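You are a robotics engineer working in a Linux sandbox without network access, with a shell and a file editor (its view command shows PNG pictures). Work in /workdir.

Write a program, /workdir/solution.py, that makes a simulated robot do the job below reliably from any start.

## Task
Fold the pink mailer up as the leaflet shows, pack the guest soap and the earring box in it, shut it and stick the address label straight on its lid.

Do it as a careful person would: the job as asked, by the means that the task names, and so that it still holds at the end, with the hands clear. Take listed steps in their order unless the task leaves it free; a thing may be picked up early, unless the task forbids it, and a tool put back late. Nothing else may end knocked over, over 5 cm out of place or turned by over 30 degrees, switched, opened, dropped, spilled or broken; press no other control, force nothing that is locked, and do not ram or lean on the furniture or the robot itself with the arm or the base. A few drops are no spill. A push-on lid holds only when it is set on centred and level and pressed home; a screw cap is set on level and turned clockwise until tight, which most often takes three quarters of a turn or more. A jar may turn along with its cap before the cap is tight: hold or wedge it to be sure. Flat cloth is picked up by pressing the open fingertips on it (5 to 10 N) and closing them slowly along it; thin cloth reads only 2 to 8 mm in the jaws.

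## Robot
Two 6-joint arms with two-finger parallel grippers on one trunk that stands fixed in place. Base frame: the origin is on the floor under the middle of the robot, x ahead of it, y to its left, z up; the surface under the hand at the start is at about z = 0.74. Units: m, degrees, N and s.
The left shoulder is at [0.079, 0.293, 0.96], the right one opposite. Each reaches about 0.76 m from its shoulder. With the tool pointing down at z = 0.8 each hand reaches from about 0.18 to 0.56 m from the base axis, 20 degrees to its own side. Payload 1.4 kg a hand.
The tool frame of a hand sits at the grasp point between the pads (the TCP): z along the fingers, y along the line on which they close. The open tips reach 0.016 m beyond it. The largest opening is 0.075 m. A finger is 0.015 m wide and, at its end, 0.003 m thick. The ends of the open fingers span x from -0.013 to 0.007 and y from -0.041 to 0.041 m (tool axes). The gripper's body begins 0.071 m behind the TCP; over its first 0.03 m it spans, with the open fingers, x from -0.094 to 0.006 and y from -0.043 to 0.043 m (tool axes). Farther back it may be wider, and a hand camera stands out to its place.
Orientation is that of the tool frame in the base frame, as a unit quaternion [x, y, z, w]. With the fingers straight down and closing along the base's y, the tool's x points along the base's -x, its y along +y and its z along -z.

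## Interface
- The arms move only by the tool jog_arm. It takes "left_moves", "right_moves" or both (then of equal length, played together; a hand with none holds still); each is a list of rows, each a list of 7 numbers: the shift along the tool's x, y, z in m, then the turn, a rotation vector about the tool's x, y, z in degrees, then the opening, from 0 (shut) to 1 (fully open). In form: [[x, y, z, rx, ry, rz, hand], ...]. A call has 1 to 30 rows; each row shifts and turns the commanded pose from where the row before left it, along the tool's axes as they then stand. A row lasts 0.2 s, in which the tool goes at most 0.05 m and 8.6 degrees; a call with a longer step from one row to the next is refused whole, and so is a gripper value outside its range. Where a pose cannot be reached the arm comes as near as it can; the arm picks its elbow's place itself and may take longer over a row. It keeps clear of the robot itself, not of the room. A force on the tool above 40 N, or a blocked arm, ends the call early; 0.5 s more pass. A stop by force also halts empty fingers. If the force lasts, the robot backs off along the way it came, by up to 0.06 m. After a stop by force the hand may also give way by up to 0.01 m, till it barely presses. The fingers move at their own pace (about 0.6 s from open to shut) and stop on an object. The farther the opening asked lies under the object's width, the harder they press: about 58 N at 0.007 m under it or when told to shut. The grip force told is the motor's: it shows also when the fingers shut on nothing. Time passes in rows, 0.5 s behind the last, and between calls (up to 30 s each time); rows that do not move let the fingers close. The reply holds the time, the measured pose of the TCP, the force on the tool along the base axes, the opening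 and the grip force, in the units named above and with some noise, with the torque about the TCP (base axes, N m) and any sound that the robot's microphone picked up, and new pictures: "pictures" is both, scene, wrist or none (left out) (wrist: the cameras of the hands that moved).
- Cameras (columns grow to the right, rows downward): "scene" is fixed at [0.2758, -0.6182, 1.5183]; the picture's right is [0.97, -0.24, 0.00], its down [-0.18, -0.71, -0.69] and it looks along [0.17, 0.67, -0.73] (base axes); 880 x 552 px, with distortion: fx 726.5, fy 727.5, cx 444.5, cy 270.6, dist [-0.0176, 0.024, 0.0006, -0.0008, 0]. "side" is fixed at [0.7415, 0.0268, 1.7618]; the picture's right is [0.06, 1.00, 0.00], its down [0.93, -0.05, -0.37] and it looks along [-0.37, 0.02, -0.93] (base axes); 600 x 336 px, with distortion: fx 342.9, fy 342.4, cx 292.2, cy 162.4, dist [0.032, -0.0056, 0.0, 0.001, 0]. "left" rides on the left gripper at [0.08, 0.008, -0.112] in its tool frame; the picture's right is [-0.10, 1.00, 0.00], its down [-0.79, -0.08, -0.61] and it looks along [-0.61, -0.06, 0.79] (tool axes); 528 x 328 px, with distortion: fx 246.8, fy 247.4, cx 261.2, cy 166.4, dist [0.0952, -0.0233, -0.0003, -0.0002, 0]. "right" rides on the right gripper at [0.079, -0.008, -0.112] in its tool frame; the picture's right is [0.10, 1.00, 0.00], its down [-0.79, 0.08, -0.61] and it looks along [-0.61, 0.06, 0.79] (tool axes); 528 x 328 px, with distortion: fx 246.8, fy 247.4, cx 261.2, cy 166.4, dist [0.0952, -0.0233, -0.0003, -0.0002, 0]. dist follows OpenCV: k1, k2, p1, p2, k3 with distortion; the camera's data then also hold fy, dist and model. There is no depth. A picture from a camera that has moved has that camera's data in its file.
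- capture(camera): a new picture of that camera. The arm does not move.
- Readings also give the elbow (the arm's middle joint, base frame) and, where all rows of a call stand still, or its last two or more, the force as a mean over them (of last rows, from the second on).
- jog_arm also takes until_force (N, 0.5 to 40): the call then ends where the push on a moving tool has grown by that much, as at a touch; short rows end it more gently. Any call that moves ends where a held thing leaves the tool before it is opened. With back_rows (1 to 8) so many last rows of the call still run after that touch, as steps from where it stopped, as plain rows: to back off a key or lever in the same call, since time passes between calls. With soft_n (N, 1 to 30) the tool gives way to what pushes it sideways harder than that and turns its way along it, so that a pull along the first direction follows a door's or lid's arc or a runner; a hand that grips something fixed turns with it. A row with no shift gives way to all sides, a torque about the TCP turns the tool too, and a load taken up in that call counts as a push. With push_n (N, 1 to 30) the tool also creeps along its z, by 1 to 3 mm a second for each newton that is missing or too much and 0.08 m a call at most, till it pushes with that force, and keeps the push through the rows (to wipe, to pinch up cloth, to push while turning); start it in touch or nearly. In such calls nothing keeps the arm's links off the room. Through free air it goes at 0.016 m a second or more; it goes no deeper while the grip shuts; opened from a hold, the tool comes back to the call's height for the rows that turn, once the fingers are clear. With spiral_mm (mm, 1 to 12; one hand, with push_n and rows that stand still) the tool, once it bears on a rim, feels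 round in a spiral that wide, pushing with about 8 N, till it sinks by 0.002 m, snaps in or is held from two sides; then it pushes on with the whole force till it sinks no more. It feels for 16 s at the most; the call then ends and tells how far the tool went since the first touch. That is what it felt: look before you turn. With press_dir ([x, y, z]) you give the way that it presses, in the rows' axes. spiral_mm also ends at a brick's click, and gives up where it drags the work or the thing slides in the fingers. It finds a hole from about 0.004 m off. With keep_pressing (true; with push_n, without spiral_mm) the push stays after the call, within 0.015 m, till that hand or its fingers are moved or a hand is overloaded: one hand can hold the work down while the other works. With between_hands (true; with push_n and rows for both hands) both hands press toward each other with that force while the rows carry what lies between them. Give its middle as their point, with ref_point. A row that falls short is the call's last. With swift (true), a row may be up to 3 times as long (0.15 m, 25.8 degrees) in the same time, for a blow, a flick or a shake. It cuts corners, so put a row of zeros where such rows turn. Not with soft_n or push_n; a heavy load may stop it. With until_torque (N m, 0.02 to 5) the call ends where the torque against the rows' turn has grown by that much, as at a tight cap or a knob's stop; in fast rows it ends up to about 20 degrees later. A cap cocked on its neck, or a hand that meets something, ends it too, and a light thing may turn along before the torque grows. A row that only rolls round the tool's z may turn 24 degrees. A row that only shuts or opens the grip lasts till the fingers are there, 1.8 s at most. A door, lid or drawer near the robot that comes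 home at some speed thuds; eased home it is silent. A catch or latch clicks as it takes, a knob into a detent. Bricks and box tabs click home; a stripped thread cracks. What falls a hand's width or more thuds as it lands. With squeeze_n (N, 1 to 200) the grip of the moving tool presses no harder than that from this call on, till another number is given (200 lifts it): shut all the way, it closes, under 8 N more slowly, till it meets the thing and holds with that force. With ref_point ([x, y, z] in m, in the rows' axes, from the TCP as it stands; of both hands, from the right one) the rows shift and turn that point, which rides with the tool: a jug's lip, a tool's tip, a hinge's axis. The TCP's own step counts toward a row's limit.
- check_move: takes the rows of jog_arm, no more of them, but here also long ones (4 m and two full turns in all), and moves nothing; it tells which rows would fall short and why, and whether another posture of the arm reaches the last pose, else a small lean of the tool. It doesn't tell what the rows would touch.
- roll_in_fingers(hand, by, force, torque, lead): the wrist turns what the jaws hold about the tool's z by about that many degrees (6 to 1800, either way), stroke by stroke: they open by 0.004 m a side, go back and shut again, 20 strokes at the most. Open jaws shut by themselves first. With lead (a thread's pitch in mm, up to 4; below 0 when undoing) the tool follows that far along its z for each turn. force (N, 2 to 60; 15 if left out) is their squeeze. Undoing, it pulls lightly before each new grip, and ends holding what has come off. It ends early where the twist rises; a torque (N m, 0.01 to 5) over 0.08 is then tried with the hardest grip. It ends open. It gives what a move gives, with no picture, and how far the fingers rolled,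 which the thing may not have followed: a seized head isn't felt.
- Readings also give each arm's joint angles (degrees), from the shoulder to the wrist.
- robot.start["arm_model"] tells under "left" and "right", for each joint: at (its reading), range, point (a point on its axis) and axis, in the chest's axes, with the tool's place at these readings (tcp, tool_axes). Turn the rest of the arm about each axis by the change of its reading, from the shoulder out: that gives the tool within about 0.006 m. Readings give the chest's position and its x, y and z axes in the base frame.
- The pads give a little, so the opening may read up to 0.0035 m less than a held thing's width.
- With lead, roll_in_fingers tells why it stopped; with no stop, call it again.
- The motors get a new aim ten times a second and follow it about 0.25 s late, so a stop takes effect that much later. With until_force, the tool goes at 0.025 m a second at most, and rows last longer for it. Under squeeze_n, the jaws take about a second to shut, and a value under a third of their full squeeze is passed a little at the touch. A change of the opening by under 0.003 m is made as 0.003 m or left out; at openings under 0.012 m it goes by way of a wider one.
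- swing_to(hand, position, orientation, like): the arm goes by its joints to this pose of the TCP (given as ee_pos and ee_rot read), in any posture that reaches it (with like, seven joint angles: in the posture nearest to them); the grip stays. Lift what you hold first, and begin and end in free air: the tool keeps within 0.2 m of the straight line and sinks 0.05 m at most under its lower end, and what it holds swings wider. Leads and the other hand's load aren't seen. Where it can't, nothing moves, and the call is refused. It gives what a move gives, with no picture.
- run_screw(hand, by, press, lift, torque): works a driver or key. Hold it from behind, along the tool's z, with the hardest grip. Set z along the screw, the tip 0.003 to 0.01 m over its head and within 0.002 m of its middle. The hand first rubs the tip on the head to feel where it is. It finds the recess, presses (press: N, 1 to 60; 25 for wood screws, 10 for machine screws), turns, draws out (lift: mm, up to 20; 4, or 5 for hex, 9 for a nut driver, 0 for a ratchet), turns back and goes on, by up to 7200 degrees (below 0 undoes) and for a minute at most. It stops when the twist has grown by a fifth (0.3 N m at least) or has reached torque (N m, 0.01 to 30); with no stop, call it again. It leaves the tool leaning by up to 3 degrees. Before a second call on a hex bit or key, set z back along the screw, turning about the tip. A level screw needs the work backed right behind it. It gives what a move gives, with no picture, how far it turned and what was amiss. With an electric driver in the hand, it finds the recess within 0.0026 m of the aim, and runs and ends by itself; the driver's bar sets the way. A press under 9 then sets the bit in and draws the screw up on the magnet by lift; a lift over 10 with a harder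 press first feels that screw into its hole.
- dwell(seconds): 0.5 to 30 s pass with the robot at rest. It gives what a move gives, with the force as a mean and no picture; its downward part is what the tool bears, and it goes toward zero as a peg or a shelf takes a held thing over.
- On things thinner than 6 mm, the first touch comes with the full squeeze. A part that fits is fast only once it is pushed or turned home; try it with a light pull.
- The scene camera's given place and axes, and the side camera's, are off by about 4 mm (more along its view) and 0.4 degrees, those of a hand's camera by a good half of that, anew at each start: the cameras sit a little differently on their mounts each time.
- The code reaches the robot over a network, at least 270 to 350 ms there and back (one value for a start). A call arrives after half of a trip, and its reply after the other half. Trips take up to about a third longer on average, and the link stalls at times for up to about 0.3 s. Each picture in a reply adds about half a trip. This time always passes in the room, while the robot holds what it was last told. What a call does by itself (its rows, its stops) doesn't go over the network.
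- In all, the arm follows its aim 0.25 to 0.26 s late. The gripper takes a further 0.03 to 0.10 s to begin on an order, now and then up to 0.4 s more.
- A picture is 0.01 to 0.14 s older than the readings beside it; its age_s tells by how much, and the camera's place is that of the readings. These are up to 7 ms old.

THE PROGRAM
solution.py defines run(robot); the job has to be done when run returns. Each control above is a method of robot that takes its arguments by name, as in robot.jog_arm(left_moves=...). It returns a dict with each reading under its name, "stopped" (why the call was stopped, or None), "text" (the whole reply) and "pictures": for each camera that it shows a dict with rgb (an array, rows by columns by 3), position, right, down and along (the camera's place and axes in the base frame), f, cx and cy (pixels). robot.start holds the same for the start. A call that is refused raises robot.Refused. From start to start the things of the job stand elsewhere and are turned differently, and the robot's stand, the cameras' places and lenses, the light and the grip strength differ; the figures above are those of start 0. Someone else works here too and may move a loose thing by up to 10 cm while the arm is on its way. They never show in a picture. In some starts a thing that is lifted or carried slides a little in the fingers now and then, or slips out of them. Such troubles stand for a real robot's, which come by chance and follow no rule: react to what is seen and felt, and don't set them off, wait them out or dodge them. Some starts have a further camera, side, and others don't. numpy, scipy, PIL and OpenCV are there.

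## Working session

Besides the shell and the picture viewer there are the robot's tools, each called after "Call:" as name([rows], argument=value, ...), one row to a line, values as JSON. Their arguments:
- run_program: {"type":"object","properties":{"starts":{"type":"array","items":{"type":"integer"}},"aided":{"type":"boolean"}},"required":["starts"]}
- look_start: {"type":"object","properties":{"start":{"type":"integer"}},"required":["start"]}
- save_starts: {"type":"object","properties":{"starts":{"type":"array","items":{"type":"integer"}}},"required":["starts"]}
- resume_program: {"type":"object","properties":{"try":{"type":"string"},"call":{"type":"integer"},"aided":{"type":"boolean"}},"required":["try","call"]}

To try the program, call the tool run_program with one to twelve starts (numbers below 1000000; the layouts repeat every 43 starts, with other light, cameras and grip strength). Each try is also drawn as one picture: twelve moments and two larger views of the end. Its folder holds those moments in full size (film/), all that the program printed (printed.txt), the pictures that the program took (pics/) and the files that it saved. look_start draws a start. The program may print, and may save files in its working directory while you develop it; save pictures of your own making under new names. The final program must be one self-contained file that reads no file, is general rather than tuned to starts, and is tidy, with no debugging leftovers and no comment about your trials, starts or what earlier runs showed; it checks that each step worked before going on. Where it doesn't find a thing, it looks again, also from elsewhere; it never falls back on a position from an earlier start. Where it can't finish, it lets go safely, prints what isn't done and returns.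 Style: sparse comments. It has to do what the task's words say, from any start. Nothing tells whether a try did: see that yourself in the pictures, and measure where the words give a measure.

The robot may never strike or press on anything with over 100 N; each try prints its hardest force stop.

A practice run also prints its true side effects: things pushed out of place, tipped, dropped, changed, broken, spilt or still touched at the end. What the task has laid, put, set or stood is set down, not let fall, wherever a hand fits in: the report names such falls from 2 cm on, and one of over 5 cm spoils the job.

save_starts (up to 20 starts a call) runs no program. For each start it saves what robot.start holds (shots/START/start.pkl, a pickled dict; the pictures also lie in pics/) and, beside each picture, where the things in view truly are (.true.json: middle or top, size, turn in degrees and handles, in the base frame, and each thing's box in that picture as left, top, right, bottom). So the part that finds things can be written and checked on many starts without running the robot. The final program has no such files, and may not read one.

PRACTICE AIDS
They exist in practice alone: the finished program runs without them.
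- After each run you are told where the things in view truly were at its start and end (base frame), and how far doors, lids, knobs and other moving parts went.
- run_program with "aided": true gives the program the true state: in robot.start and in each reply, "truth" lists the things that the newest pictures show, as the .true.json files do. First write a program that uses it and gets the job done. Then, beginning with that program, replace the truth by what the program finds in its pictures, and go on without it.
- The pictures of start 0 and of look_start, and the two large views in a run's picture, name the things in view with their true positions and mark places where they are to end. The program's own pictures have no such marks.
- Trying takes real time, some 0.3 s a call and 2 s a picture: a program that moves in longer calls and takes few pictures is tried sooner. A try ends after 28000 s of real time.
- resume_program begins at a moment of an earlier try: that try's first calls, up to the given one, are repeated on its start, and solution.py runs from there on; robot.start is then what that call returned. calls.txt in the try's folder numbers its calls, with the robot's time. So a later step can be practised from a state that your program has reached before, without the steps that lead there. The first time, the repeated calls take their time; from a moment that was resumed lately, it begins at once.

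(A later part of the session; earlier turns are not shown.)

```bash
cd /workdir; sed -n 1,420p dev/job.py
```

```text
from core import *

FEEDER, LID = 75.0, 64.0
PACK_LEAN = 32
# Width between the jaws, length and height; and places in the mailer.
SIZES = {"guest soap": (45, 70, 18), "earring box": (50, 50, 18), "label": (90, 66, 0)}
PACKING = {"guest soap": (-33, 8, 0), "earring box": (31, 8, 0)}
class PAR:
    lean=38; x=-30; pin=16; inw=0.5; pl=32; pt=15; px=86; r=40; r0=36; gap=56; tk=118; kk=4; br=0.5; split=1; l0=32; l1=30; g2=42; sh=0.5; sq=9; steps=((36,42,48),(53,58),(62,66))


LID_FLAPS = ("tuck", "left wing", "right wing")


def dotted(*corners):
    return panel_rim(list(corners), 15, 0)[:, 0]


# Places on the flat blank for the fingertips that slide it.
PADS = [vec(s * x, y, CARD) for s in (-1, 1) for x, y in ((190, 0), (113, -78), (108, 165), (50, -82), (45, 238), (113, 78))]
LABEL_PLACE = pose(20 * X)
BOX_RIM = dotted(*rectangle(95, 53))

# For each part of the work: where the blank or a low part of a hand comes, the least x that leaves
# the hands room before the robot's base, and the mailer's turn.
CREASING = np.r_[OUTLINE[::3, 0], dotted((135, -120), (280, -110), (297, -20), (285, 40), (205, 115), (135, 128))], 345, 0
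ROLLING = dotted((135, -160), (262, -160), (262, -15), (245, 25), (222, 54), (135, 54)), 390, 0
CLOSING = dotted((93, -52), (240, 30), (235, 70), (200, 88), (93, 88)), 395, -5


class Stroke:
    """Rows for one hand, laid out in the mailer's frame as the path of one fingertip."""

    def __init__(self, rig, hand, R, side=(0, 0, 0), gap=0.0, frame=None):
        self.rig, self.hand, self.frame = rig, hand, frame
        self.finger = np.sign(np.round(R[:, 1] @ side, 3))
        self.p, self.R, self.gap, self.force = None, R, gap, np.zeros(3)
        self.path, self.gaps, self.forces = [], [], []
        self.floor, self.moment = rig.floor[hand], np.zeros(3)

    @property
    def M(self):
        return self.rig.M if self.frame is None else self.frame

    def tip(self, R, gap):
        return vec(np.clip(-1 - 30 * R[2, 0], -5, 4.5), self.finger * gap / 2, 16)

    def pose(self, p, R, gap):
        return placed(self.M, p + self.floor * Z, R, self.tip(R, gap))

    def add(self, rows):
        self.path += rows
        self.gaps += [self.gap] * len(rows)
        self.forces += [self.force] * len(rows)
        return self

    def arrive(self, p, height=90, step=25.0):
        gap, self.gap, self.p = self.gap, self.rig.gap[self.hand], np.asarray(p, float)
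        self.add(self.rig.rise(self.hand, TABLE + height, step))
        self.gap = gap
        start = self.path[-1] if self.path else None
        return self.add(self.rig.cross(self.hand, self.pose(p, self.R, gap), TABLE + height, step, start))

    def to(self, p=None, R=None, gap=None, force=(0, 0, 0), step=12.0, rows=1, moment=(0, 0, 0)):
        p = self.p if p is None else np.asarray(p, float)
        R, gap = self.R if R is None else R, self.gap if gap is None else gap
        p0, R0, gap0, force0, moment0, turn = self.p, self.R, self.gap, self.force, self.moment, rotvec(R @ self.R.T)
        sizes = np.linalg.norm(p - p0) / step, np.linalg.norm(turn) / 7, abs(gap - gap0) / 20, rows
        arm = self.rig.arms[self.hand]
        bend = arm.joints_for(self.pose(p, R, gap)) - arm.joints_for(self.pose(p0, R0, gap0))
        count = int(np.ceil(max(*sizes, abs(bend[:4]).max() / max(4, step / 3)) - 1e-6))
        for s in np.arange(1, count + 1) / count:
            self.p, self.R = p0 + s * (p - p0), rot(s * turn) @ R0
            self.gap, self.force = gap0 + s * (gap - gap0), force0 + s * (force - force0)
            self.moment, axes = moment0 + s * (moment - moment0), self.M[:3, :3]
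            T = self.rig.command(self.hand, self.pose(self.p, self.R, self.gap),
                                 axes @ self.force, self.tip(self.R, self.gap), axes @ self.moment)
            self.add(self.rig.line(self.hand, [T], 45, 8.4, self.path[-1] if self.path else None))
        return self

    def reached(self):
        return at(inv(self.M) @ self.rig.tool(self.hand), self.tip(self.R, self.gap)) - self.floor * Z

    def touched(self, height):
        """Takes heights from here on from the surface that the fingertip presses on."""
        error = self.reached()[2] - height
        self.floor, self.p = self.floor + error, self.p - error * Z
        sunk = 0.19 * (-self.force[2] - 10)
        self.rig.floor[self.hand] = np.clip((self.rig.floor[self.hand] + self.floor + sunk) / 2, -6, 6)

    def stay(self):
        """Goes on from where the fingertip now is."""
        self.p = self.reached() * (1, 1, 0) + self.p * Z

    def rebase(self, turned=False):
        self.R = self.M[:3, :3].T @ self.rig.tool(self.hand)[:3, :3] if turned else self.R
        self.p = self.reached()
        return self

    def by(self, d, **how):
        return self.to(self.p + d, **how)

    def wait(self, rows):
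        return self.to(force=self.force, rows=rows, moment=self.moment)


class Crease:
    """A crease of the flat blank, and the upright plane in which its flap is folded."""

    def __init__(self, origin, inward, length):
        self.origin, self.inward, self.length = vec(*origin, 0), inward, length

    def point(self, u, z):
        return self.origin + u * self.inward + z * Z

    def along(self, angle):
        return Z * sin(angle) - self.inward * cos(angle)

    def arc(self, angle, radius):
        return self.origin + Z * CARD / 2 + radius * self.along(angle)

    def tilted(self, R, tilt):
        return rot(np.cross(self.inward, Z) * tilt) @ R


def upright(body, lean):
    return facing(leaning((body, lean)), body)


def label_tab(R):
    """Where on the label's free edge a hand with these axes pinches it: at the corner toward its own bulk."""
    return vec(-32 * np.sign(R[0, 2] + 0.8 * R[0, 0]), -22, 0) + 3 * unit(R[:, 2] * (1, 1, 0))


def label_way(R, height):
    """The fingertips at the label's edge, drawn back from it, and lifted clear."""
    p, back = label_tab(R) + (height - 10 * R[2, 2]) * Z, -unit(R[:, 2] * (1, 1, 0))
    return p, p + 32 * back, p + 45 * back + 40 * Z, p + 45 * Z


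def side_creases(*hands):
    return [f"{hand} {name}" for hand in hands for name in ("wall", "top", "inner")]


def turned_like(P, like, name):
    """Of a block's poses that look the same, the one nearest to like."""
    turn = wrap(yaw_of(P) - yaw_of(like), 90 if SIZES[name][0] == SIZES[name][1] else 180)
    return flat_pose(*P[:2, 3], yaw_of(like) + turn)


def on_lid(lid, x, y=196):
    return at(panel_poses({"back": 90, "lid": lid})["lid"], (x, y, 0))


class Job(Rig):
    def __init__(self, robot):
        super().__init__(robot)
        self.angles = dict.fromkeys(NAMES, 0.0)
        self.loose, self.locked, self.things = set(), set(), {}
        self.M = self.work = self.feeder = self.leaflet = self.edge = None
        self.laid = False

    def find_blank(self):
        view = self.view("scene")
        grid = table_grid((430, 0), 400, 8, CARD)
        _, M = match_blank(view, grid, range(0, 360, 6))
        T, _, _ = view.fit(inv(view.T) @ M, OUTLINE, (12, 7, 4, 3), [30] * 3 + [2] * 3)
        M = view.T @ T
        ray = M[:3, 3] - view.T[:3, 3]
        self.M = flat_pose(*(M[:3, 3] + ray * (TABLE - M[2, 3]) / ray[2] / 2)[:2], yaw_of(M))
        self.balance("scene", self.M)

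    def sight(self, calibration, hand, rough):
        """Adds a hand's picture of the flat blank and of its own fingers to the calibration."""
        view = self.view(hand)
        given = view.T
        calibration.add_fingers(hand, view, self.reading(hand))
        view.T, M = self.camera(hand, view), self.M
        if rough:
            grid = table_grid(M[:2, 3], 330, 5, CARD)
            _, M = match_blank(view, grid, yaw_of(M) + np.arange(-12, 13, 3))
        reaches = (22, 14, 8, 5, 3, 3) if rough else (12, 7, 4, 3)
        T, info, good = view.fit(inv(view.T) @ M, OUTLINE, reaches, [25] * 3 + [5] * 3)
        if good.sum() > 40:
            calibration.add(hand, self.joints(hand), given, T, info)
        return good.sum() > 40

    def calibrate(self):
        """Returns whether both hands saw the blank well, and in one place."""
        calibration, seen = Calibration(self.arms), dict.fromkeys(HANDS, 0)
        calibration.new_place(self.M, (7, 7, 0.6))
        centre = flat_pose(np.clip(self.M[0, 3], 380, 500), np.clip(self.M[1, 3], -70, 70), -90)
        for k, (p, lean, body) in enumerate((
                ((170, -40, 170), [], (-0.8, 0.6)),
                ((175, 40, 110), [(-X, 15)], (-1, -0.4)),
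                ((120, -110, 110), [(-X, 30)], (0, 1)),
                ((175, -20, 100), [(Y, 30)], (-1, 0.1)))):
            paths = {}
            for h, s in SIDE.items():
                flip = vec(s, 1, 1)
                R = facing(leaning(*lean) * flip, vec(*body, 0) * flip)
                paths[h] = self.cross(h, self.eased(h, placed(centre, p * flip, R)), TABLE + 100)
            self.play(paths, dict.fromkeys(HANDS, OPEN), rest=1, pictures="wrist")
            for h in HANDS:
                seen[h] += self.sight(calibration, h, rough=not seen[h])
            self.M = calibration.solve()
            for h in HANDS:
                if seen[h] and h not in self.tints:
                    self.balance(h, self.M)
        return min(seen.values()) > 2 and np.mean(calibration.misfit) < 40

    def track(self, sights, unsure, starts=()):
        tracker = Tracker(sights, self.M, self.angles, self.loose)
        if starts:
            tracker.search(starts)
        return tracker.follow(unsure), tracker

    def locate(self, *unsure, free=False):
        """Brings the mailer's place and angles up to date. The creases named may stand at any angle."""
        self.loose |= set(unsure)
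        sights = lambda: [Sight(self.look(hand), (1, 0.3) if free else (2, 0.8)) for hand in HANDS]
        fits = [self.track(sights(), unsure)]
        best = lambda: max(fits, key=lambda fit: fit[0])
        if best()[0] < 0.58:
            self.reply["pictures"] = {}
            fits += [self.track(sights(), unsure, starts) for starts in ((), [self.M])]
        if best()[0] < 0.58 and free:
            starts = [self.M @ pose(R=rot(Z * turn)) for turn in (0, 45, -45, 110, -110, 180)]
            fits += [self.track(sights(), NAMES), self.track(sights() + [Sight(self.look("scene"), (5, 0.5))], unsure, starts)]
        self.share, tracker = best()
        if self.share > (0.35 if free else 0.48):
            self.M, self.angles = tracker.M, dict(zip(NAMES, tracker.angles))
            self.loose |= {name for name, leeway in zip(NAMES, tracker.leeway) if leeway > 2}
        elif free:
            raise Trouble("the mailer is not to be seen")

    def watch(self, *strokes, unsure=(), **options):
        self.run(*strokes, pictures="wrist", **options)
        self.locate(*unsure)

    def rock(self, up):
        """Expects the base to rock up on the back crease, as when the back wall is pinned, or to lie flat."""
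        bend = self.angles["base"] + self.angles["back"]
        self.angles.update(base=bend * up, back=bend * (not up))

    def run(self, *strokes, **options):
        paths = {s.hand: s.path for s in strokes}
        gaps = {s.hand: [self.gap[s.hand]] + s.gaps for s in strokes}
        for s in strokes:
            s.path, s.gaps, s.forces = [], [], []
        return self.play(paths, gaps, **options)

    def pin(self, hand, p, force=9, height=100, lean=25, tilt=8, heading=0, above=14, down=True):
        """Shut fingers, leaning away from the other hand, that press on the card."""
        inward = -SIDE[hand] * X
        R = facing(leaning((inward, lean), (Y, tilt)), inward * cos(heading) + Y * sin(heading))
        p = vec(*p, CARD)[:3]
        high = pose(Z * above) @ placed(self.M, p, R)
        R = self.M[:3, :3].T @ self.eased(hand, high)[:3, :3]
        stroke = Stroke(self, hand, R).arrive(p + (above - CARD) * Z, height)
        return stroke.to(p, step=6).to(force=-Z * force, rows=2) if down else stroke

    def aside(self, hand):
        """Takes a hand, with shut fingers, to where it is out of the way and sees the whole mailer."""
        s, square = SIDE[hand], flat_pose(*self.M[:2, 3], -90)
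        if self.angles["back"] > 60:
            p, R = (s * 185, -72, 195), upright(-s * X, 30)
        else:
            p, R = (s * 205, -40, 165), upright(vec(-s * cos(25), sin(25), 0), 22)
        R = square[:3, :3].T @ self.eased(hand, placed(square, p, R))[:3, :3]
        stroke = Stroke(self, hand, R, gap=self.gap[hand], frame=square).arrive(p, 120)
        stroke.gap = 0
        return stroke.wait(1 + int(self.gap[hand] / 40))

    def retreat(self):
        holding = {hand: self.width(hand) + 22 for hand in HANDS if self.gap[hand] < self.width(hand) - 1.5}
        if holding:
            self.play({}, holding, rest=2, squeeze_n=200)
        for tries_left in (2, 1, 0):
            try:
                self.run(*(self.aside(hand) for hand in HANDS), pictures="wrist", squeeze_n=200)
                break
            except Blocked:
                if not tries_left:
                    raise
        for hand in HANDS:
            drift = offset(inv(self.aim[hand]) @ self.reading(hand))
            if np.linalg.norm(drift[:3]) > 9 or np.linalg.norm(drift[3:]) > 3:
                self.aim[hand] = self.reading(hand)
                self.adrift.add(hand)
        self.settle()

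    def clear(self, *unsure):
        self.retreat()
        self.locate(*unsure, *self.loose & {"base", "back"}, free=True)

    def stance(self, hand, crease, body, lean, *keys):
        """Tool axes for work on a crease: leaning along it no more than it takes to reach the keys (u, z, tilt)."""
        for lean in range(lean, 40, 3):
            R = upright(body, lean)
            if self.reaches(hand, *(placed(self.M, crease.point(u, z), crease.tilted(R, tilt)) for u, z, tilt in keys)):
                return R
        raise Unreachable("a flap is out of reach")

    def catch(self, hand, crease, R, pin, push=6):
        """Sets one fingertip on the table and lets it slide up against a flat flap's cut edge."""
        length = crease.length
        stroke = Stroke(self, hand, crease.tilted(R, 4), -crease.inward, OPEN)
        stroke.arrive(crease.point(-length - 6, 10), 70).to(crease.point(-length - 6, -2), force=-7 * Z, step=5)
        self.run(stroke.wait(1))
        stroke.touched(0)
        stroke.to(crease.point(-length, 0), force=push * crease.inward - 7 * Z, rows=2)
        stroke.to(force=push * crease.inward - Z, rows=5)
        self.brace(pin, stroke)
        return stroke

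    def brace(self, pin, stroke, share=0.6):
        """Lets the pinning hand lean against the stroke's push, row by row."""
        for force in stroke.forces[len(pin.path):]:
            pin.to(force=pin.force * Z - share * force * (1, 1, 0), rows=1, step=200)

    def chase(self, stroke, pin, most, within=6):
        """Pushes harder while the fingertip, measured from the pinning one, lags behind its goal."""
        for _ in range(3):
            ahead = unit(stroke.force * (1, 1, 0))
            lag = (stroke.p - stroke.reached() - pin.p + pin.reached()) @ ahead
            force = stroke.force + 0.25 * lag * ahead
            if lag < within or np.linalg.norm(stroke.force[:2]) > most - 0.5:
                return
            force[:2] *= min(1, most / np.linalg.norm(force[:2]))
            self.brace(pin, stroke.to(force=force, rows=2).wait(1), 0.8)
            self.run(stroke, pin)

    def carry(self, stroke, pin, crease, R, keys):
        """Takes a flap through the keys: angle, radius less its length, tilt, opening, thrust along it, push across it."""
        for angle, short, tilt, gap, thrust, push in keys:
            force = push * crease.along(angle + 90) - thrust * crease.along(angle)
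            stroke.to(crease.arc(angle, crease.length - short) - Z, crease.tilted(R, tilt), gap, force, step=18)
        self.brace(pin, stroke)

    def let_up(self, stroke, pin, crease, start=155):
        for angle in range(start, 60, -20):
            stroke.to(crease.arc(angle, crease.length - 8), step=20)
        stroke.to(crease.arc(70, crease.length + 25), step=20)
        self.brace(pin, stroke)
        self.run(stroke, pin)

    def fold_back_ear(self, hand, thrust=10):
        s = SIDE[hand]
        crease = Crease((s * 90, 76), -s * X, 49)
        R = self.stance(hand, crease, Y, 3, (30, 50, 0), (60, 5, 20))
        pin = self.pin(OTHER[hand], (-s * 46, 82), 20, lean=30)
        self.watch(pin, self.aside(hand))
        pin.stay()
        pin.touched(CARD)
        if self.angles[hand + " back ear"] < 12:
            stroke = self.catch(hand, crease, R, pin)
            self.carry(stroke, pin, crease, R, [(angle, 0, 4, OPEN, share * thrust, 1)
                                                for angle, share in ((8, 0.8), (20, 1), (35, 1), (50, 0.8))])
            self.carry(stroke, pin, crease, R, ((68, 0, 6, 55, 5, 2), (88, 4, 12, 35, 3, 2)))
        else:
            stroke = Stroke(self, hand, crease.tilted(R, 20), -crease.inward, 35).arrive(crease.point(-58, 4), 70)
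            self.carry(stroke, pin, crease, R, [(angle, short, 20, 35, 0, 1) for angle, short in ((4, 4), (20, 7), (45, 10), (68, 10), (88, 10))])
        self.run(stroke, pin)
        self.carry(stroke, pin, crease, R, [(angle, 10, 20, 25, 0, push) for angle, push in ((108, 2), (130, 3), (150, 3), (171, 7))])
        self.run(stroke, pin)
        self.angles[hand + " back ear"] = 90
        self.let_up(stroke, pin, crease)

    def crease_back(self, hand):
        """Bends the back wall up once, so that the base rocks off the table when that wall is pressed down."""
        stroke, lean = self.take_back_ear(hand, 0, (34, 31), 0)
        self.haul(self.work, stroke)
        turn = 62 - lean
        self.turn_back(stroke, turn)
        self.run(stroke)
        self.turn_back(stroke, -0.55 * turn, 3)
        self.angles.update(base=18, back=0)
        self.run(stroke.to(gap=36).wait(1).by(vec(0, -15, 55), step=25))

    def scoop(self, hand, crease, R, u, z, tilt=29):
        """Slides one open finger down past a raised edge at (u, z) and in under it."""
        slope = sin(tilt) / cos(tilt)
        stroke = Stroke(self, hand, crease.tilted(R, tilt), -crease.inward, OPEN)
        stroke.arrive(crease.point(u - 12 - 10 * slope, z + 10), 125)
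        stroke.to(crease.point(u - 9 + (z - 8) * slope, 8), step=15)
        return stroke.to(crease.point(u + 3 + (z - 8) * slope, 8))

    def fold_front(self, hand):
        """Gets a finger under the front wall while the base is rocked up, then folds the wall right over."""
        s = SIDE[hand]
        crease, R = Crease((s * 40, -51.5), Y, 60.5), upright(-s * X, 26)
        on_base = lambda: self.pin(OTHER[hand], (-s * 30, 21), 22, 50, lean=33, tilt=-4, heading=35, above=26)
        raised = self.angles["front"] > 25
        pin = on_base() if raised else self.pin(OTHER[hand], (-s * 25, 84), 12, lean=32, tilt=-4, heading=30, above=28)
        self.rock(not raised)
        self.watch(pin, self.aside(hand))
        pin.stay()
        _, y, z = at(self.in_panel("front"), (0, -112, 0))
        stroke = self.scoop(hand, crease, R, y + 51.5, min(z, 60))
        self.run(stroke)
        if not raised:
            pin = on_base()
            self.rock(False)
            self.angles["front"] = 12
            self.watch(pin, unsure=["front"])
            pin.stay()
        self.carry(stroke, pin, crease, R, (
            (34, 16, 28, OPEN, 0, 4), (56, 14, 28, 65, 0, 5), (76, 14, 24, 50, 0, 6),
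            (94, 13, 21, 38, 0, 6), (112, 13, 21, 30, 0, 6)))
        self.run(stroke, pin)
        self.chase(stroke, pin, 10)
        self.angles["front"] = 95
        self.locate("front")
        if self.angles["front"] < 70:
            raise Trouble("the front wall did not come up")
        pin.stay()
        self.carry(stroke, pin, crease, R, ((134, 10, 21, 25, 0, 7), (143, 10, 21, 25, 0, 11)))
        self.run(stroke.wait(1), pin.to(force=-19 * Z, rows=2))
        self.run(stroke.rebase().to(force=20 * crease.along(240), rows=3).wait(2))
```

```bash
cd /workdir; sed -n 420,860p dev/job.py
```

```text
        self.run(stroke.rebase().to(force=20 * crease.along(240), rows=3).wait(2))
        # A crease sets the more, the farther and the longer it is bent.
        _, y, z = stroke.reached()
        bend = 180 - np.degrees(np.arctan2(z - CARD, y + 51.5))
        self.reply = self.robot.dwell(seconds=float(np.interp(bend, (147, 151, 156, 162), (28, 16, 9, 4))))
        ears = np.interp(bend, (147, 162), (-12, -44))
        self.angles.update({"front": 87, "left front ear": ears, "right front ear": ears})
        self.let_up(stroke, pin, crease, 135)

    def crease_side(self, hand):
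        """Gets a finger under the end of a side flap while the base is rocked up, and bends the flap up."""
        s = SIDE[hand]
        self.rock(True)
        self.watch(self.pin(OTHER[hand], (-s * 30, 84), 14, 110, lean=18, tilt=-3, heading=10, above=30), self.aside(hand))
        base, flap = self.in_panel("base"), Crease((s * 93.3, -30), -s * X, 128)
        _, y, z = at(base, flap.origin)
        crease = Crease((s * 93.3, y), -s * X, 128)
        R = self.stance(hand, crease, Y, 3, (-130, 8, 29))
        stroke = self.scoop(hand, crease, R, -128, z + 128 * sin(self.angles[hand + " wall"]))
        for angle, radius in ((2, 112), (14, 110), (28, 110), (42, 110), (55, 110), (67, 110), (78, 110)):
            stroke.to(at(base, flap.arc(angle, radius)), force=1.5 * flap.along(angle + 90), step=22)
        self.run(stroke)
        self.angles[hand + " wall"] = 34
        self.run(stroke.to(at(base, flap.arc(56, 116)), step=25).to(at(base, flap.arc(46, 160)), step=22))

    def fold_front_ear(self, hand):
        s = SIDE[hand]
        if self.angles[OTHER[hand] + " front ear"] > 45:
            pin = self.pin(OTHER[hand], (-s * 48, 20), 17, lean=27, above=22)
        else:
            # The fingers' taper keeps the wall from leaning in, where its ear would catch on the side flap.
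            pin = self.pin(OTHER[hand], (-s * 55, 12), 0, lean=32, tilt=0, above=30, down=False)
            pin.to((-s * 55, 12, 10), step=10).to((-s * 55, -34, 10)).to((-s * 55, -34, CARD)).to(force=-17 * Z, rows=2)
        self.rock(False)
        self.watch(pin, self.aside(hand))
        lean = max(0.0, 58 * cos(self.angles["front"]))
        key = lambda x, y, z, tilt, gap: ((s * x, y, z), rot(X * tilt) @ upright(-s * X, 28), gap)
        way = [key(120, -97 - lean, 17, 12, 0), key(128, -78, 16, 14, 0), key(134, -56, 16, 18, 0), key(130, -36, 17, 18, 0),
               key(118, -22, 22, 14, 42 + lean), key(97, -16, 26, 6, 42 + lean / 2), key(75, -22, 28, 0, 35),
               key(62, -34, 28, 0, 22)]
        stroke = Stroke(self, hand, way[0][1], Y).arrive(way[0][0])
        for k in way[1:]:
            stroke.to(*k)
        self.run(stroke.to(*key(58, -48, 28, 0, 4)).wait(1))
        self.angles[hand + " front ear"] = 92
        for p, R, gap in way[:3:-1]:
            stroke.to(p, R, gap + 3, step=18)
        self.run(stroke.by(Z * 65, step=30))

    def take_back_ear(self, hand, angle, spot, lean):
        """Pinches a back ear at a spot (along the wall, off the wall) while the back wall stands at that angle."""
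        p = at(panel_poses({"back": angle})["back"], (SIDE[hand] * 88.5, 51.5 + spot[0], spot[1]))
        while lean < 20 and not self.reaches(hand, *(placed(M, p + 40 * Z, upright(Y, lean)) for M in (self.M, self.work))):
            lean += 2
        stroke = Stroke(self, hand, upright(Y, lean), gap=36).arrive(p, 115)
        self.run(stroke.to(gap=0).wait(1), squeeze_n=200)
        return stroke, lean

    def astray(self, goal, shift, turn):
        d = inv(self.M) @ goal
        return np.linalg.norm(d[:2, 3]) > shift or abs(yaw_of(d)) > turn

    def haul(self, goal, *strokes):
        """Slides the mailer to the goal by what the strokes' fingers hold."""
        for _ in range(2):
            if self.astray(goal, 10, 3):
                T = inv(self.M) @ goal
                for stroke in strokes:
                    stroke.to(at(T, stroke.p), T[:3, :3] @ stroke.R, force=-2 * Z, step=14).wait(1)
                self.M = goal
                self.watch(*strokes)
                for stroke in strokes:
                    stroke.rebase(True)

    def square(self):
        hand = "right" if self.angles["right back ear"] > 70 else "left"
        stroke, _ = self.take_back_ear(hand, self.angles["back"], (34, 31), 0)
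        self.haul(self.work, stroke)
        self.run(stroke.to(gap=36).wait(1).by(vec(0, -10, 55), step=25))

    def turn_back(self, stroke, by, steps=10, force=3):
        T = about(vec(0, 51.5, CARD / 2), X * by / steps)
        for _ in range(steps):
            stroke.to(at(T, stroke.p), T[:3, :3] @ stroke.R, force=-force * Z)

    def trim_back(self, stroke):
        """Leaves the lid leaning back a little, so that its wings stay clear of the side flaps."""
        for _ in range(4):
            lack = 87 - self.angles["back"] - max(self.angles["lid"], 0) / 2
            if abs(lack) < 1.7:
                return
            self.turn_back(stroke, np.clip(1.2 * lack, -8, 15), 2, 14)
            self.angles["back"] += np.clip(lack, -6, 12)
            self.watch(stroke.wait(1))

    def raise_back(self, hand):
        """Turns the back wall up by its ears, hand over hand; this hand ends holding it down."""
        angle = self.angles["back"] * (self.angles["back"] > 28)
        first, lean = self.take_back_ear(OTHER[hand], angle, (34, 31), 0)
        if not angle:
            self.haul(self.work, first)
        turn = max(0, 56 - lean - angle)
        self.turn_back(first, turn)
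        self.angles.update(base=0, back=angle + turn)
        self.watch(first, unsure=["back"])
        second, _ = self.take_back_ear(hand, self.angles["back"], (38, 27), 4)
        self.haul(self.place_for(*ROLLING), first.rebase(True), second)
        self.run(first.to(gap=36).wait(1).by(vec(0, -12, 50), step=25))
        self.turn_back(second, 91 - self.angles["back"])
        self.angles["back"] = 86
        self.watch(second.to(force=-14 * Z, rows=2), self.aside(OTHER[hand]), unsure=["back", "lid"])
        if self.angles["back"] < 84:
            self.turn_back(second, min(20, 93 - self.angles["back"]))
            self.angles["back"] = 86
        self.watch(second.to(force=-16 * Z, rows=2).wait(1))
        return second

    def trim_front(self, hand):
        """Nudges the front wall upright, so that its ears leave room for the side walls' tops."""
        s = SIDE[hand]
        for force in (1.5, 3, 5):
            stroke = Stroke(self, hand, rot(X * 24) @ upright(-s * X, 25)).arrive((s * 40, -78, 46), 80)
            self.run(stroke.to((s * 40, -53, 46), force=force * Y, step=7).wait(2))
            self.watch(stroke.to((s * 40, -80, 52), step=10).by(vec(s * 40, 0, 50), step=25))
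            if self.angles["front"] > 86:
                return

    def roll_side(self, hand):
        """Scoops a side flap up and turns its inner wall over the ears, down into the box."""
        s = SIDE[hand]
        crease, R = Crease((s * 93.3, 18), -s * X, 61), upright(Y, 48)
        low, self.clicks = np.clip(self.angles[hand + " wall"] - 9, 4, 40), 0
        stroke = Stroke(self, hand, crease.tilted(R, 42), crease.inward).arrive(crease.arc(low, 146), 125)
        self.run(stroke.to(crease.arc(low, 112)))
        for angle, radius, gap in ((25, 110, 0), (40, 110, 0), (54, 108, 10), (68, 103, 30), (82, 98, 50), (94, 95, 62)):
            if angle > low:
                stroke.to(crease.arc(angle, radius), gap=gap, step=16)
        self.run(stroke.to(crease.point(24, 92), gap=70).to(crease.point(40, 78), crease.tilted(R, 40), 70))
        for u, z, tilt, gap in ((50, 57, 24, 63), (49, 36, 10, 56), (40, 25, 2, 46), (29, 22, 0, 35)):
            stroke.to(crease.point(u, z), crease.tilted(R, tilt), gap)
        self.run(stroke, squeeze_n=200)
        self.angles.update(zip(side_creases(hand), (89, 84, 94)))
        self.watch(stroke.to(crease.point(21, 21) - 4 * Y, upright(Y, 44), 25, rows=2).wait(1), unsure=[hand + " wall"])
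        if self.angles[hand + " wall"] < 72 and not self.clicks:
            raise Trouble("a side wall did not come up")
        stroke.p, stroke.finger = stroke.p + s * X * stroke.gap / 2, 0
        return stroke

    def side_bend(self, hand):
        return sum(self.angles[name] for name in side_creases(hand))

    def astride_side(self, hand):
        """Sets the fingers astride a side, rolling it first unless it already hangs in the box."""
        if self.angles[hand + " wall"] < 60 or self.side_bend(hand) < 215:
            return self.roll_side(hand)
        s, self.clicks = SIDE[hand], 0
        stroke = Stroke(self, hand, upright(Y, 44), gap=62).arrive((s * 90, 0, 85), 125)
        self.run(stroke.to((s * 90, 14, 45)).to((s * 88, 14, 21), gap=25).wait(1))
        return stroke

    def shut_on_side(self, stroke, squeeze, force=4):
        stroke.gap = 0
        stroke.to(stroke.p * (0, 1, 1) + SIDE[stroke.hand] * 90 * X).wait(2)
        self.run(stroke.to(force=-force * Z, rows=2).wait(2), squeeze_n=squeeze)
        return self.clicks

    def stroke_side(self, stroke, squeeze, roll):
        """Strokes down with a light pinch, which draws the inner wall along till its tab clicks home."""
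        s = SIDE[stroke.hand]
        self.run(stroke.to(rows=2).wait(2), squeeze_n=squeeze)
        R = rot(-s * roll * Y) @ stroke.R
        for force in (1.1 * squeeze, 1.1 * squeeze + 5):
            stroke.by(-5 * Z, R=R, force=-force * Z, moment=-s * Y * 0.04 * squeeze * (roll > 0), rows=4)
            self.run(stroke.wait(1))
        stroke.rebase(True).R = rot(s * roll * Y) @ stroke.R
        self.run(stroke.to(force=-10 * Z, rows=2).wait(2), squeeze_n=200)
        return self.clicks

    def open_on_side(self, stroke, height):
        stroke.to(rows=1).to(gap=21).wait(2).to((SIDE[stroke.hand] * 87, 14, height), upright(Y, 44), step=8)
        self.run(stroke.wait(1))

    def lock_side(self, stroke):
        """Pinches the two walls of a side together, in several ways, till the tab clicks into its slot."""
        locked = self.shut_on_side(stroke, 200, 10) or stroke.hand in self.locked or self.stroke_side(stroke, 10, 0)
        for squeeze, roll in ((14, 7), (10, 0)):
            if not locked:
                self.open_on_side(stroke, 32)
                self.shut_on_side(stroke, squeeze)
                locked = self.stroke_side(stroke, squeeze, roll)
        if locked:
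            self.locked.add(stroke.hand)

    def let_go(self, stroke, gap=30):
        stroke.to(rows=1).to(gap=gap).wait(1)
        self.run(stroke.by(vec(0, -16, 75), step=25))

    def first_side(self):
        hold = self.raise_back("right")
        self.trim_front("left")
        self.trim_back(hold.rebase(True))
        stroke = self.roll_side("left")
        self.turn_back(hold, np.clip(91 - self.angles["back"], 1, 8), 2, 16)
        self.run(hold.wait(1))
        self.lock_side(stroke)
        self.let_go(hold)
        return stroke

    def build_walls(self):
        hand = max(HANDS, key=self.side_bend)
        if self.side_bend(hand) < 215 or self.angles["back"] < 78:
            first = self.first_side()
        else:
            first = self.astride_side(hand)
            self.lock_side(first)
        self.locate()
        second = self.astride_side(OTHER[first.hand])
        self.lock_side(second)
        if first.hand not in self.locked:
            self.clicks = 0
            self.open_on_side(first, 21)
            self.lock_side(first)
        self.locate()
        if len(self.locked) == 2:
            self.haul(self.place_for(*CLOSING), first.rebase(True), second.rebase(True))
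        self.let_go(first, 24)
        self.let_go(second, 24)

    def walled(self):
        return all(self.angles[hand + " wall"] > 82 and (hand in self.locked or self.side_bend(hand) > 264) for hand in HANDS)

    def in_panel(self, name):
        return panel_poses(self.angles)[name]

    def lid_axes(self, hand, lean):
        """Tool axes that close across the standing lid, with the fingers leaning in from the hand's side."""
        s = SIDE[hand]
        return self.in_panel("lid")[:3, :3] @ facing(vec(-s * sin(lean), -cos(lean), 0), vec(-s, 1, 0))

    def hold_lid(self, hand):
        """Pinches the standing lid from the side. Returns the stroke and its way out."""
        s, F, wing = SIDE[hand], self.in_panel("lid"), self.angles[hand + " wing"]
        if wing > 40:
            return self.fold_wing(hand, None)
        bulge = 45 * sin(max(wing, 0))
        way = [(at(F, (s * x, y, 1.5 + share * bulge / 2)), self.lid_axes(hand, lean), 44 + share * bulge)
               for x, y, lean, share in ((152, 200, 48, 1), (108, 168, 52, 1), (64, 154, 68, 0))]
        stroke = Stroke(self, hand, way[0][1], gap=way[0][2]).arrive(way[0][0], 140)
        stroke.to(*way[1], step=20).to(*way[2], step=20)
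        self.watch(stroke.to(gap=0).wait(1), squeeze_n=200)
        return stroke, [(None, None, 40), *way[1::-1]]

    def sweep_flap(self, hand, holder, hinge, out, lean, push, radius, reach):
        """One finger sweeps a flap of the standing lid round its crease. Returns the stroke and its keys."""
        F = self.in_panel("lid")
        along = lambda angle: F[:3, :3] @ (out * cos(angle) + Z * sin(angle))

        def key(angle, more, gap):
            R = rot(X * np.interp(angle, (-12, 70), (18, 0))) @ self.lid_axes(hand, np.interp(angle, (75, 140), (50, lean)))
            return at(F, (*hinge, CARD / 2)) + (radius + more) * along(angle), R, gap

        def run(share):
            if holder:
                self.brace(holder, stroke, share)
            self.run(stroke, *[holder] * bool(holder))

        p, R, _ = key(-24, 76 - radius, 0)
        stroke = Stroke(self, hand, R, F[:3, 2]).arrive(p, 110).to(*key(-36, 8, 0), step=18)
        for angle, more, gap, share in ((-12, 0, 0, 0.3), (8, -1, 18, 0.6), (30, 0, 34, 0.9), (51, reach, 50, 1)):
            stroke.to(*key(angle, more, gap), force=share * push * along(90))
        if push > 4:
            stroke.wait(1)
            run(0.8)
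            self.chase(stroke, holder, 11)
        ahead = stroke.force
        for angle, more, gap, share in ((72, reach / 2, 56, 0.8), (92, 1, 58, 0.5), (110, 1, 56, 0.2), (self.SWEEP, 1, 48, 0)):
            stroke.to(*key(angle, more, gap), force=share * ahead - push * (1 - share) * along(0))
        run(0.8)
        return stroke, key

    def leave(self, stroke, way):
        for key in way:
            stroke.to(*key, step=18)
        self.run(stroke)
        self.angles[stroke.hand + " wing"] = min(self.angles[stroke.hand + " wing"], 93)

    def fold_tuck(self):
        holder, way_out = self.hold_lid("left")
        stroke, key = self.sweep_flap("right", holder, (30, 212.1), Y, 55, 5.5 if self.angles["tuck"] < 12 else 3.5, 36, 8)
        self.angles["tuck"] = 62
        self.run(stroke.to(*key(105, 0, 46)).to(*key(70, 6, 52), step=18).to(*key(28, 46, 52), step=18), holder.to(rows=2))
        self.leave(holder, way_out)

    def fold_wing(self, hand, holder):
        """Sweeps a wing over and pinches it flat to the lid. Returns the stroke and its way out."""
        s = SIDE[hand]
        for push in (1.2, 3):
            stroke, key = self.sweep_flap(hand, holder, (s * 82.1, 156), s * X, 70, push, 32, 1)
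            stroke.to(*key(150, 0, 24)).gap = 0
            self.run(stroke.to(*key(175, 0, 0), rows=2).wait(2), *[holder.to(rows=2)] if holder else [], squeeze_n=200)
            way_out = [key(*k) for k in ((140, 0, 32), (105, 4, 46), (70, 10, 52), (28, 50, 52))]
            if self.width(hand) > 4.2:
                self.angles[hand + " wing"] = 175
                self.loose.discard(hand + " wing")
                return stroke, way_out
            self.leave(stroke, way_out)
        raise Trouble("a wing did not fold")

    def fold_wings(self):
        hands = [hand for hand in HANDS[::-1] if self.angles[hand + " wing"] < 78]
        holder, way_out = self.hold_lid(OTHER[hands[0]])
        for hand in hands:
            folder = self.fold_wing(hand, holder)
            self.leave(holder, way_out)
            holder, way_out = folder
            self.locate()
        self.leave(holder, way_out)

    def pin_wall(self, hand):
        """Shut fingers, leaning away from the lid's way, that press on the top of a side wall."""
        s = SIDE[hand]
        stroke = Stroke(self, hand, facing(leaning((-s * X, PAR.pl), (Y, PAR.pt)), Y)).arrive((s * 97, -30, 86), 120)
        self.watch(stroke.to((s * PAR.px, -30, 76)).wait(1), self.aside(OTHER[hand]), squeeze_n=200)
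        miss = np.clip(stroke.p - stroke.reached(), -5, 5) * X
        self.run(stroke.to(vec(s * PAR.px, -30, LID - 5) + miss, step=6).wait(1))
        self.run(stroke.rebase().to(force=-PAR.pin * Z - s * PAR.inw * X, rows=2).wait(1))
        return stroke

    def shut_lid(self, hand):
        """Pinches lid and tuck flap together and steers the flap in behind the front wall."""
        s, R = SIDE[hand], upright(-SIDE[hand] * X, PAR.lean)
        pin = self.pin_wall(OTHER[hand])
        lid0, tuck0 = self.lid_angle(), np.clip(self.angles["tuck"], 45, 90)

        def key(lid, tuck, gap, radius=PAR.r, share=1):
            tilt, F = rot(X * max(0, lid - PAR.l0)), panel_poses({"back": 90, "lid": lid, "tuck": tuck})["tuck"]
            push = PAR.kk * max(0, tuck - tuck0) / radius
            drag = (PAR.kk * min(lid - lid0, 12 + 0.45 * lid) - push * (radius + 100 * cos(tuck))) / (100 * sin(tuck))
            force = F[:3, :3] @ (share * push * Z + (share * max(drag, -0.5 * push)) * Y)
            return at(F, (s * PAR.x, 212.1 + radius, 0)) + tilt[:, 1] * gap / 2, tilt @ R, gap, force

        p, axes, *_ = key(lid0, tuck0, PAR.gap, PAR.r0)
        stroke = Stroke(self, hand, axes, gap=PAR.gap).arrive(p + 30 * Z, 205).wait(1).to(p)
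        for tuck in (80, 100):
            stroke.to(*key(lid0, max(tuck, tuck0), PAR.gap, PAR.r0), step=8)
        stroke.to(*key(lid0 + 3, PAR.tk, PAR.gap), step=8)
        if PAR.split: self.run(stroke.wait(1))
        for angle in np.arange(lid0 + 6, max(lid0 + 6, PAR.l1) + 1, 6):
            stroke.to(*key(angle, PAR.tk, PAR.gap))
        self.brace(pin, stroke.wait(1), PAR.br)
        self.run(stroke, pin)
        if PAR.sq:
            stroke.to(*key(angle, 114, PAR.g2, share=PAR.sh)[:2], 0, key(angle, 114, PAR.g2, share=PAR.sh)[3], rows=4)
            stroke.gaps = [0] * len(stroke.gaps)
            self.brace(pin, stroke.wait(1), PAR.br)
            self.run(stroke, pin, squeeze_n=PAR.sq)
        for angles in PAR.steps:
            for angle in angles:
                p, axes, gap, force = key(angle, 114 if PAR.sq else PAR.tk, PAR.g2, share=PAR.sh)
                stroke.to(p, axes, 0 if PAR.sq else gap, force, step=9)
            self.brace(pin, stroke.wait(1), PAR.br)
            self.run(stroke, pin)
        self.angles.update(lid=74, tuck=102)
        stroke.rebase(True).gap = self.width(hand)
        self.run(stroke.to(gap=stroke.gap + 14, rows=2).wait(1).by(-45 * stroke.R[:, 2], step=15), pin.to(force=pin.force * Z, rows=2))
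        self.run(pin.to(rows=2).by(vec(-s * 20, 0, 20)))

    def press_lid(self, *pins):
        """Presses a lid whose flaps are in home along its front edge, with both hands."""
        lid = min(90, self.lid_angle())
        busy = [pin.hand for pin in pins]
        pins += tuple(self.pin(hand, on_lid(lid, 52 * s), 0, 130, lean=33, tilt=0, above=22, down=False)
                      for hand, s in SIDE.items() if hand not in busy)
        self.run(*pins)
        for pin in pins:
            for angle in np.linspace(lid, 90, 4):
                pin.to(on_lid(angle, 52 * SIDE[pin.hand]), force=-5 * Z, step=8)
        self.run(*(pin.wait(1) for pin in pins))
        for pin in pins:
            pin.rebase().to(force=-17 * Z, rows=4).wait(2)
        self.run(*pins)
        self.reply = self.robot.dwell(seconds=self.DWELL)
        self.angles.update(lid=89, tuck=92)
        self.run(*(pin.to(rows=2).by(15 * Z, step=5).by(40 * Z, step=20) for pin in pins))

    def lid_angle(self):
        return self.angles["lid"] + self.angles["back"] - 90

    def tucked(self):
        return self.lid_angle() > 62 and at(self.in_panel("tuck"), (0, 267, 0))[1] > -58

    def close_lid(self):
        return self.press_lid() if self.tucked() else self.shut_lid("left")

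    def grips(self, name, leans, skews=(0,)):
        """Frames on a thing (the jaws close along X) and leans with which the left hand reaches it."""
        width, length, _ = SIZES[name]
        others = [P[:3, 3] for other, P in self.things.items() if other != name]
        for skew, lean in itertools.product(skews, leans):
            frames = [self.things[name] @ pose(R=rot(Z * (turn + skew))) for turn in range(0, 360, 90 if width == length else 180)]
            crowding = lambda F: sum(max(0, 50 - np.linalg.norm(at(F, (x, 4, 0)) - p)) for p in others for x in (-42, 42))
            for F in sorted(frames, key=lambda F: abs(wrap(yaw_of(F) + 120)) + 8 * crowding(F)):
                if self.reaches("left", *(placed(F, (0, 4, z), upright(Y, lean)) for z in (6, 60)), room=10):
                    yield F, lean

    def take(self, name, leans, skews=(0,)):
        """Picks a thing up a little. Returns the stroke and the hand's lean."""
        score = 0
        for _ in range(4):
            F, lean = next(self.grips(name, leans, skews), (None, None))
            if F is None:
                raise Unreachable(f"the {name} is out of reach")
            stroke = Stroke(self, "left", upright(Y, lean), gap=OPEN, frame=F).arrive((0, 4, 42), 42 if score > 0.5 else 100)
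            self.run(stroke.wait(1), pictures="wrist", squeeze_n=200)
            before = self.things[name]
            score, P = find_block([self.look("left")], name, SIZES[name], 0, before[:2, 3], 110)
            self.things[name] = turned_like(P if score > 0.5 else self.seek(name, [], before), before, name)
            if score > 0.5 and np.linalg.norm((inv(before) @ self.things[name])[:2, 3]) < 9:
                break
        else:
            raise Trouble(f"the {name} does not stay put")
        stroke.frame = self.things[name] @ inv(before) @ F
        self.run(stroke.to((0, 4, 30)).to((0, 4, 6)).wait(1))
        stroke.gap = 0
        self.run(stroke.wait(6), squeeze_n=13)
        self.check_hold(name, self.run(stroke.by(Z * 30).wait(1)))
        return stroke, lean

    def holds(self, name):
        return self.gap["left"] < 10 and abs(self.width("left") - SIZES[name][0] - 2) < 8

    def check_hold(self, name, kept):
        if not kept or not self.holds(name):
            raise Trouble(f"the {name} is not in the fingers")

    def put(self, name, stroke, height):
        self.check_hold(name, self.run(stroke.to((0, 4, height + 16), step=14).to((0, 4, height + 6), force=-2 * Z, step=5).wait(1)))
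        self.things[name] = stroke.M
        self.run(stroke.rebase().to(rows=1).to(gap=self.width("left") + 10, rows=1).wait(3))

    def in_the_way(self, P, way):
```

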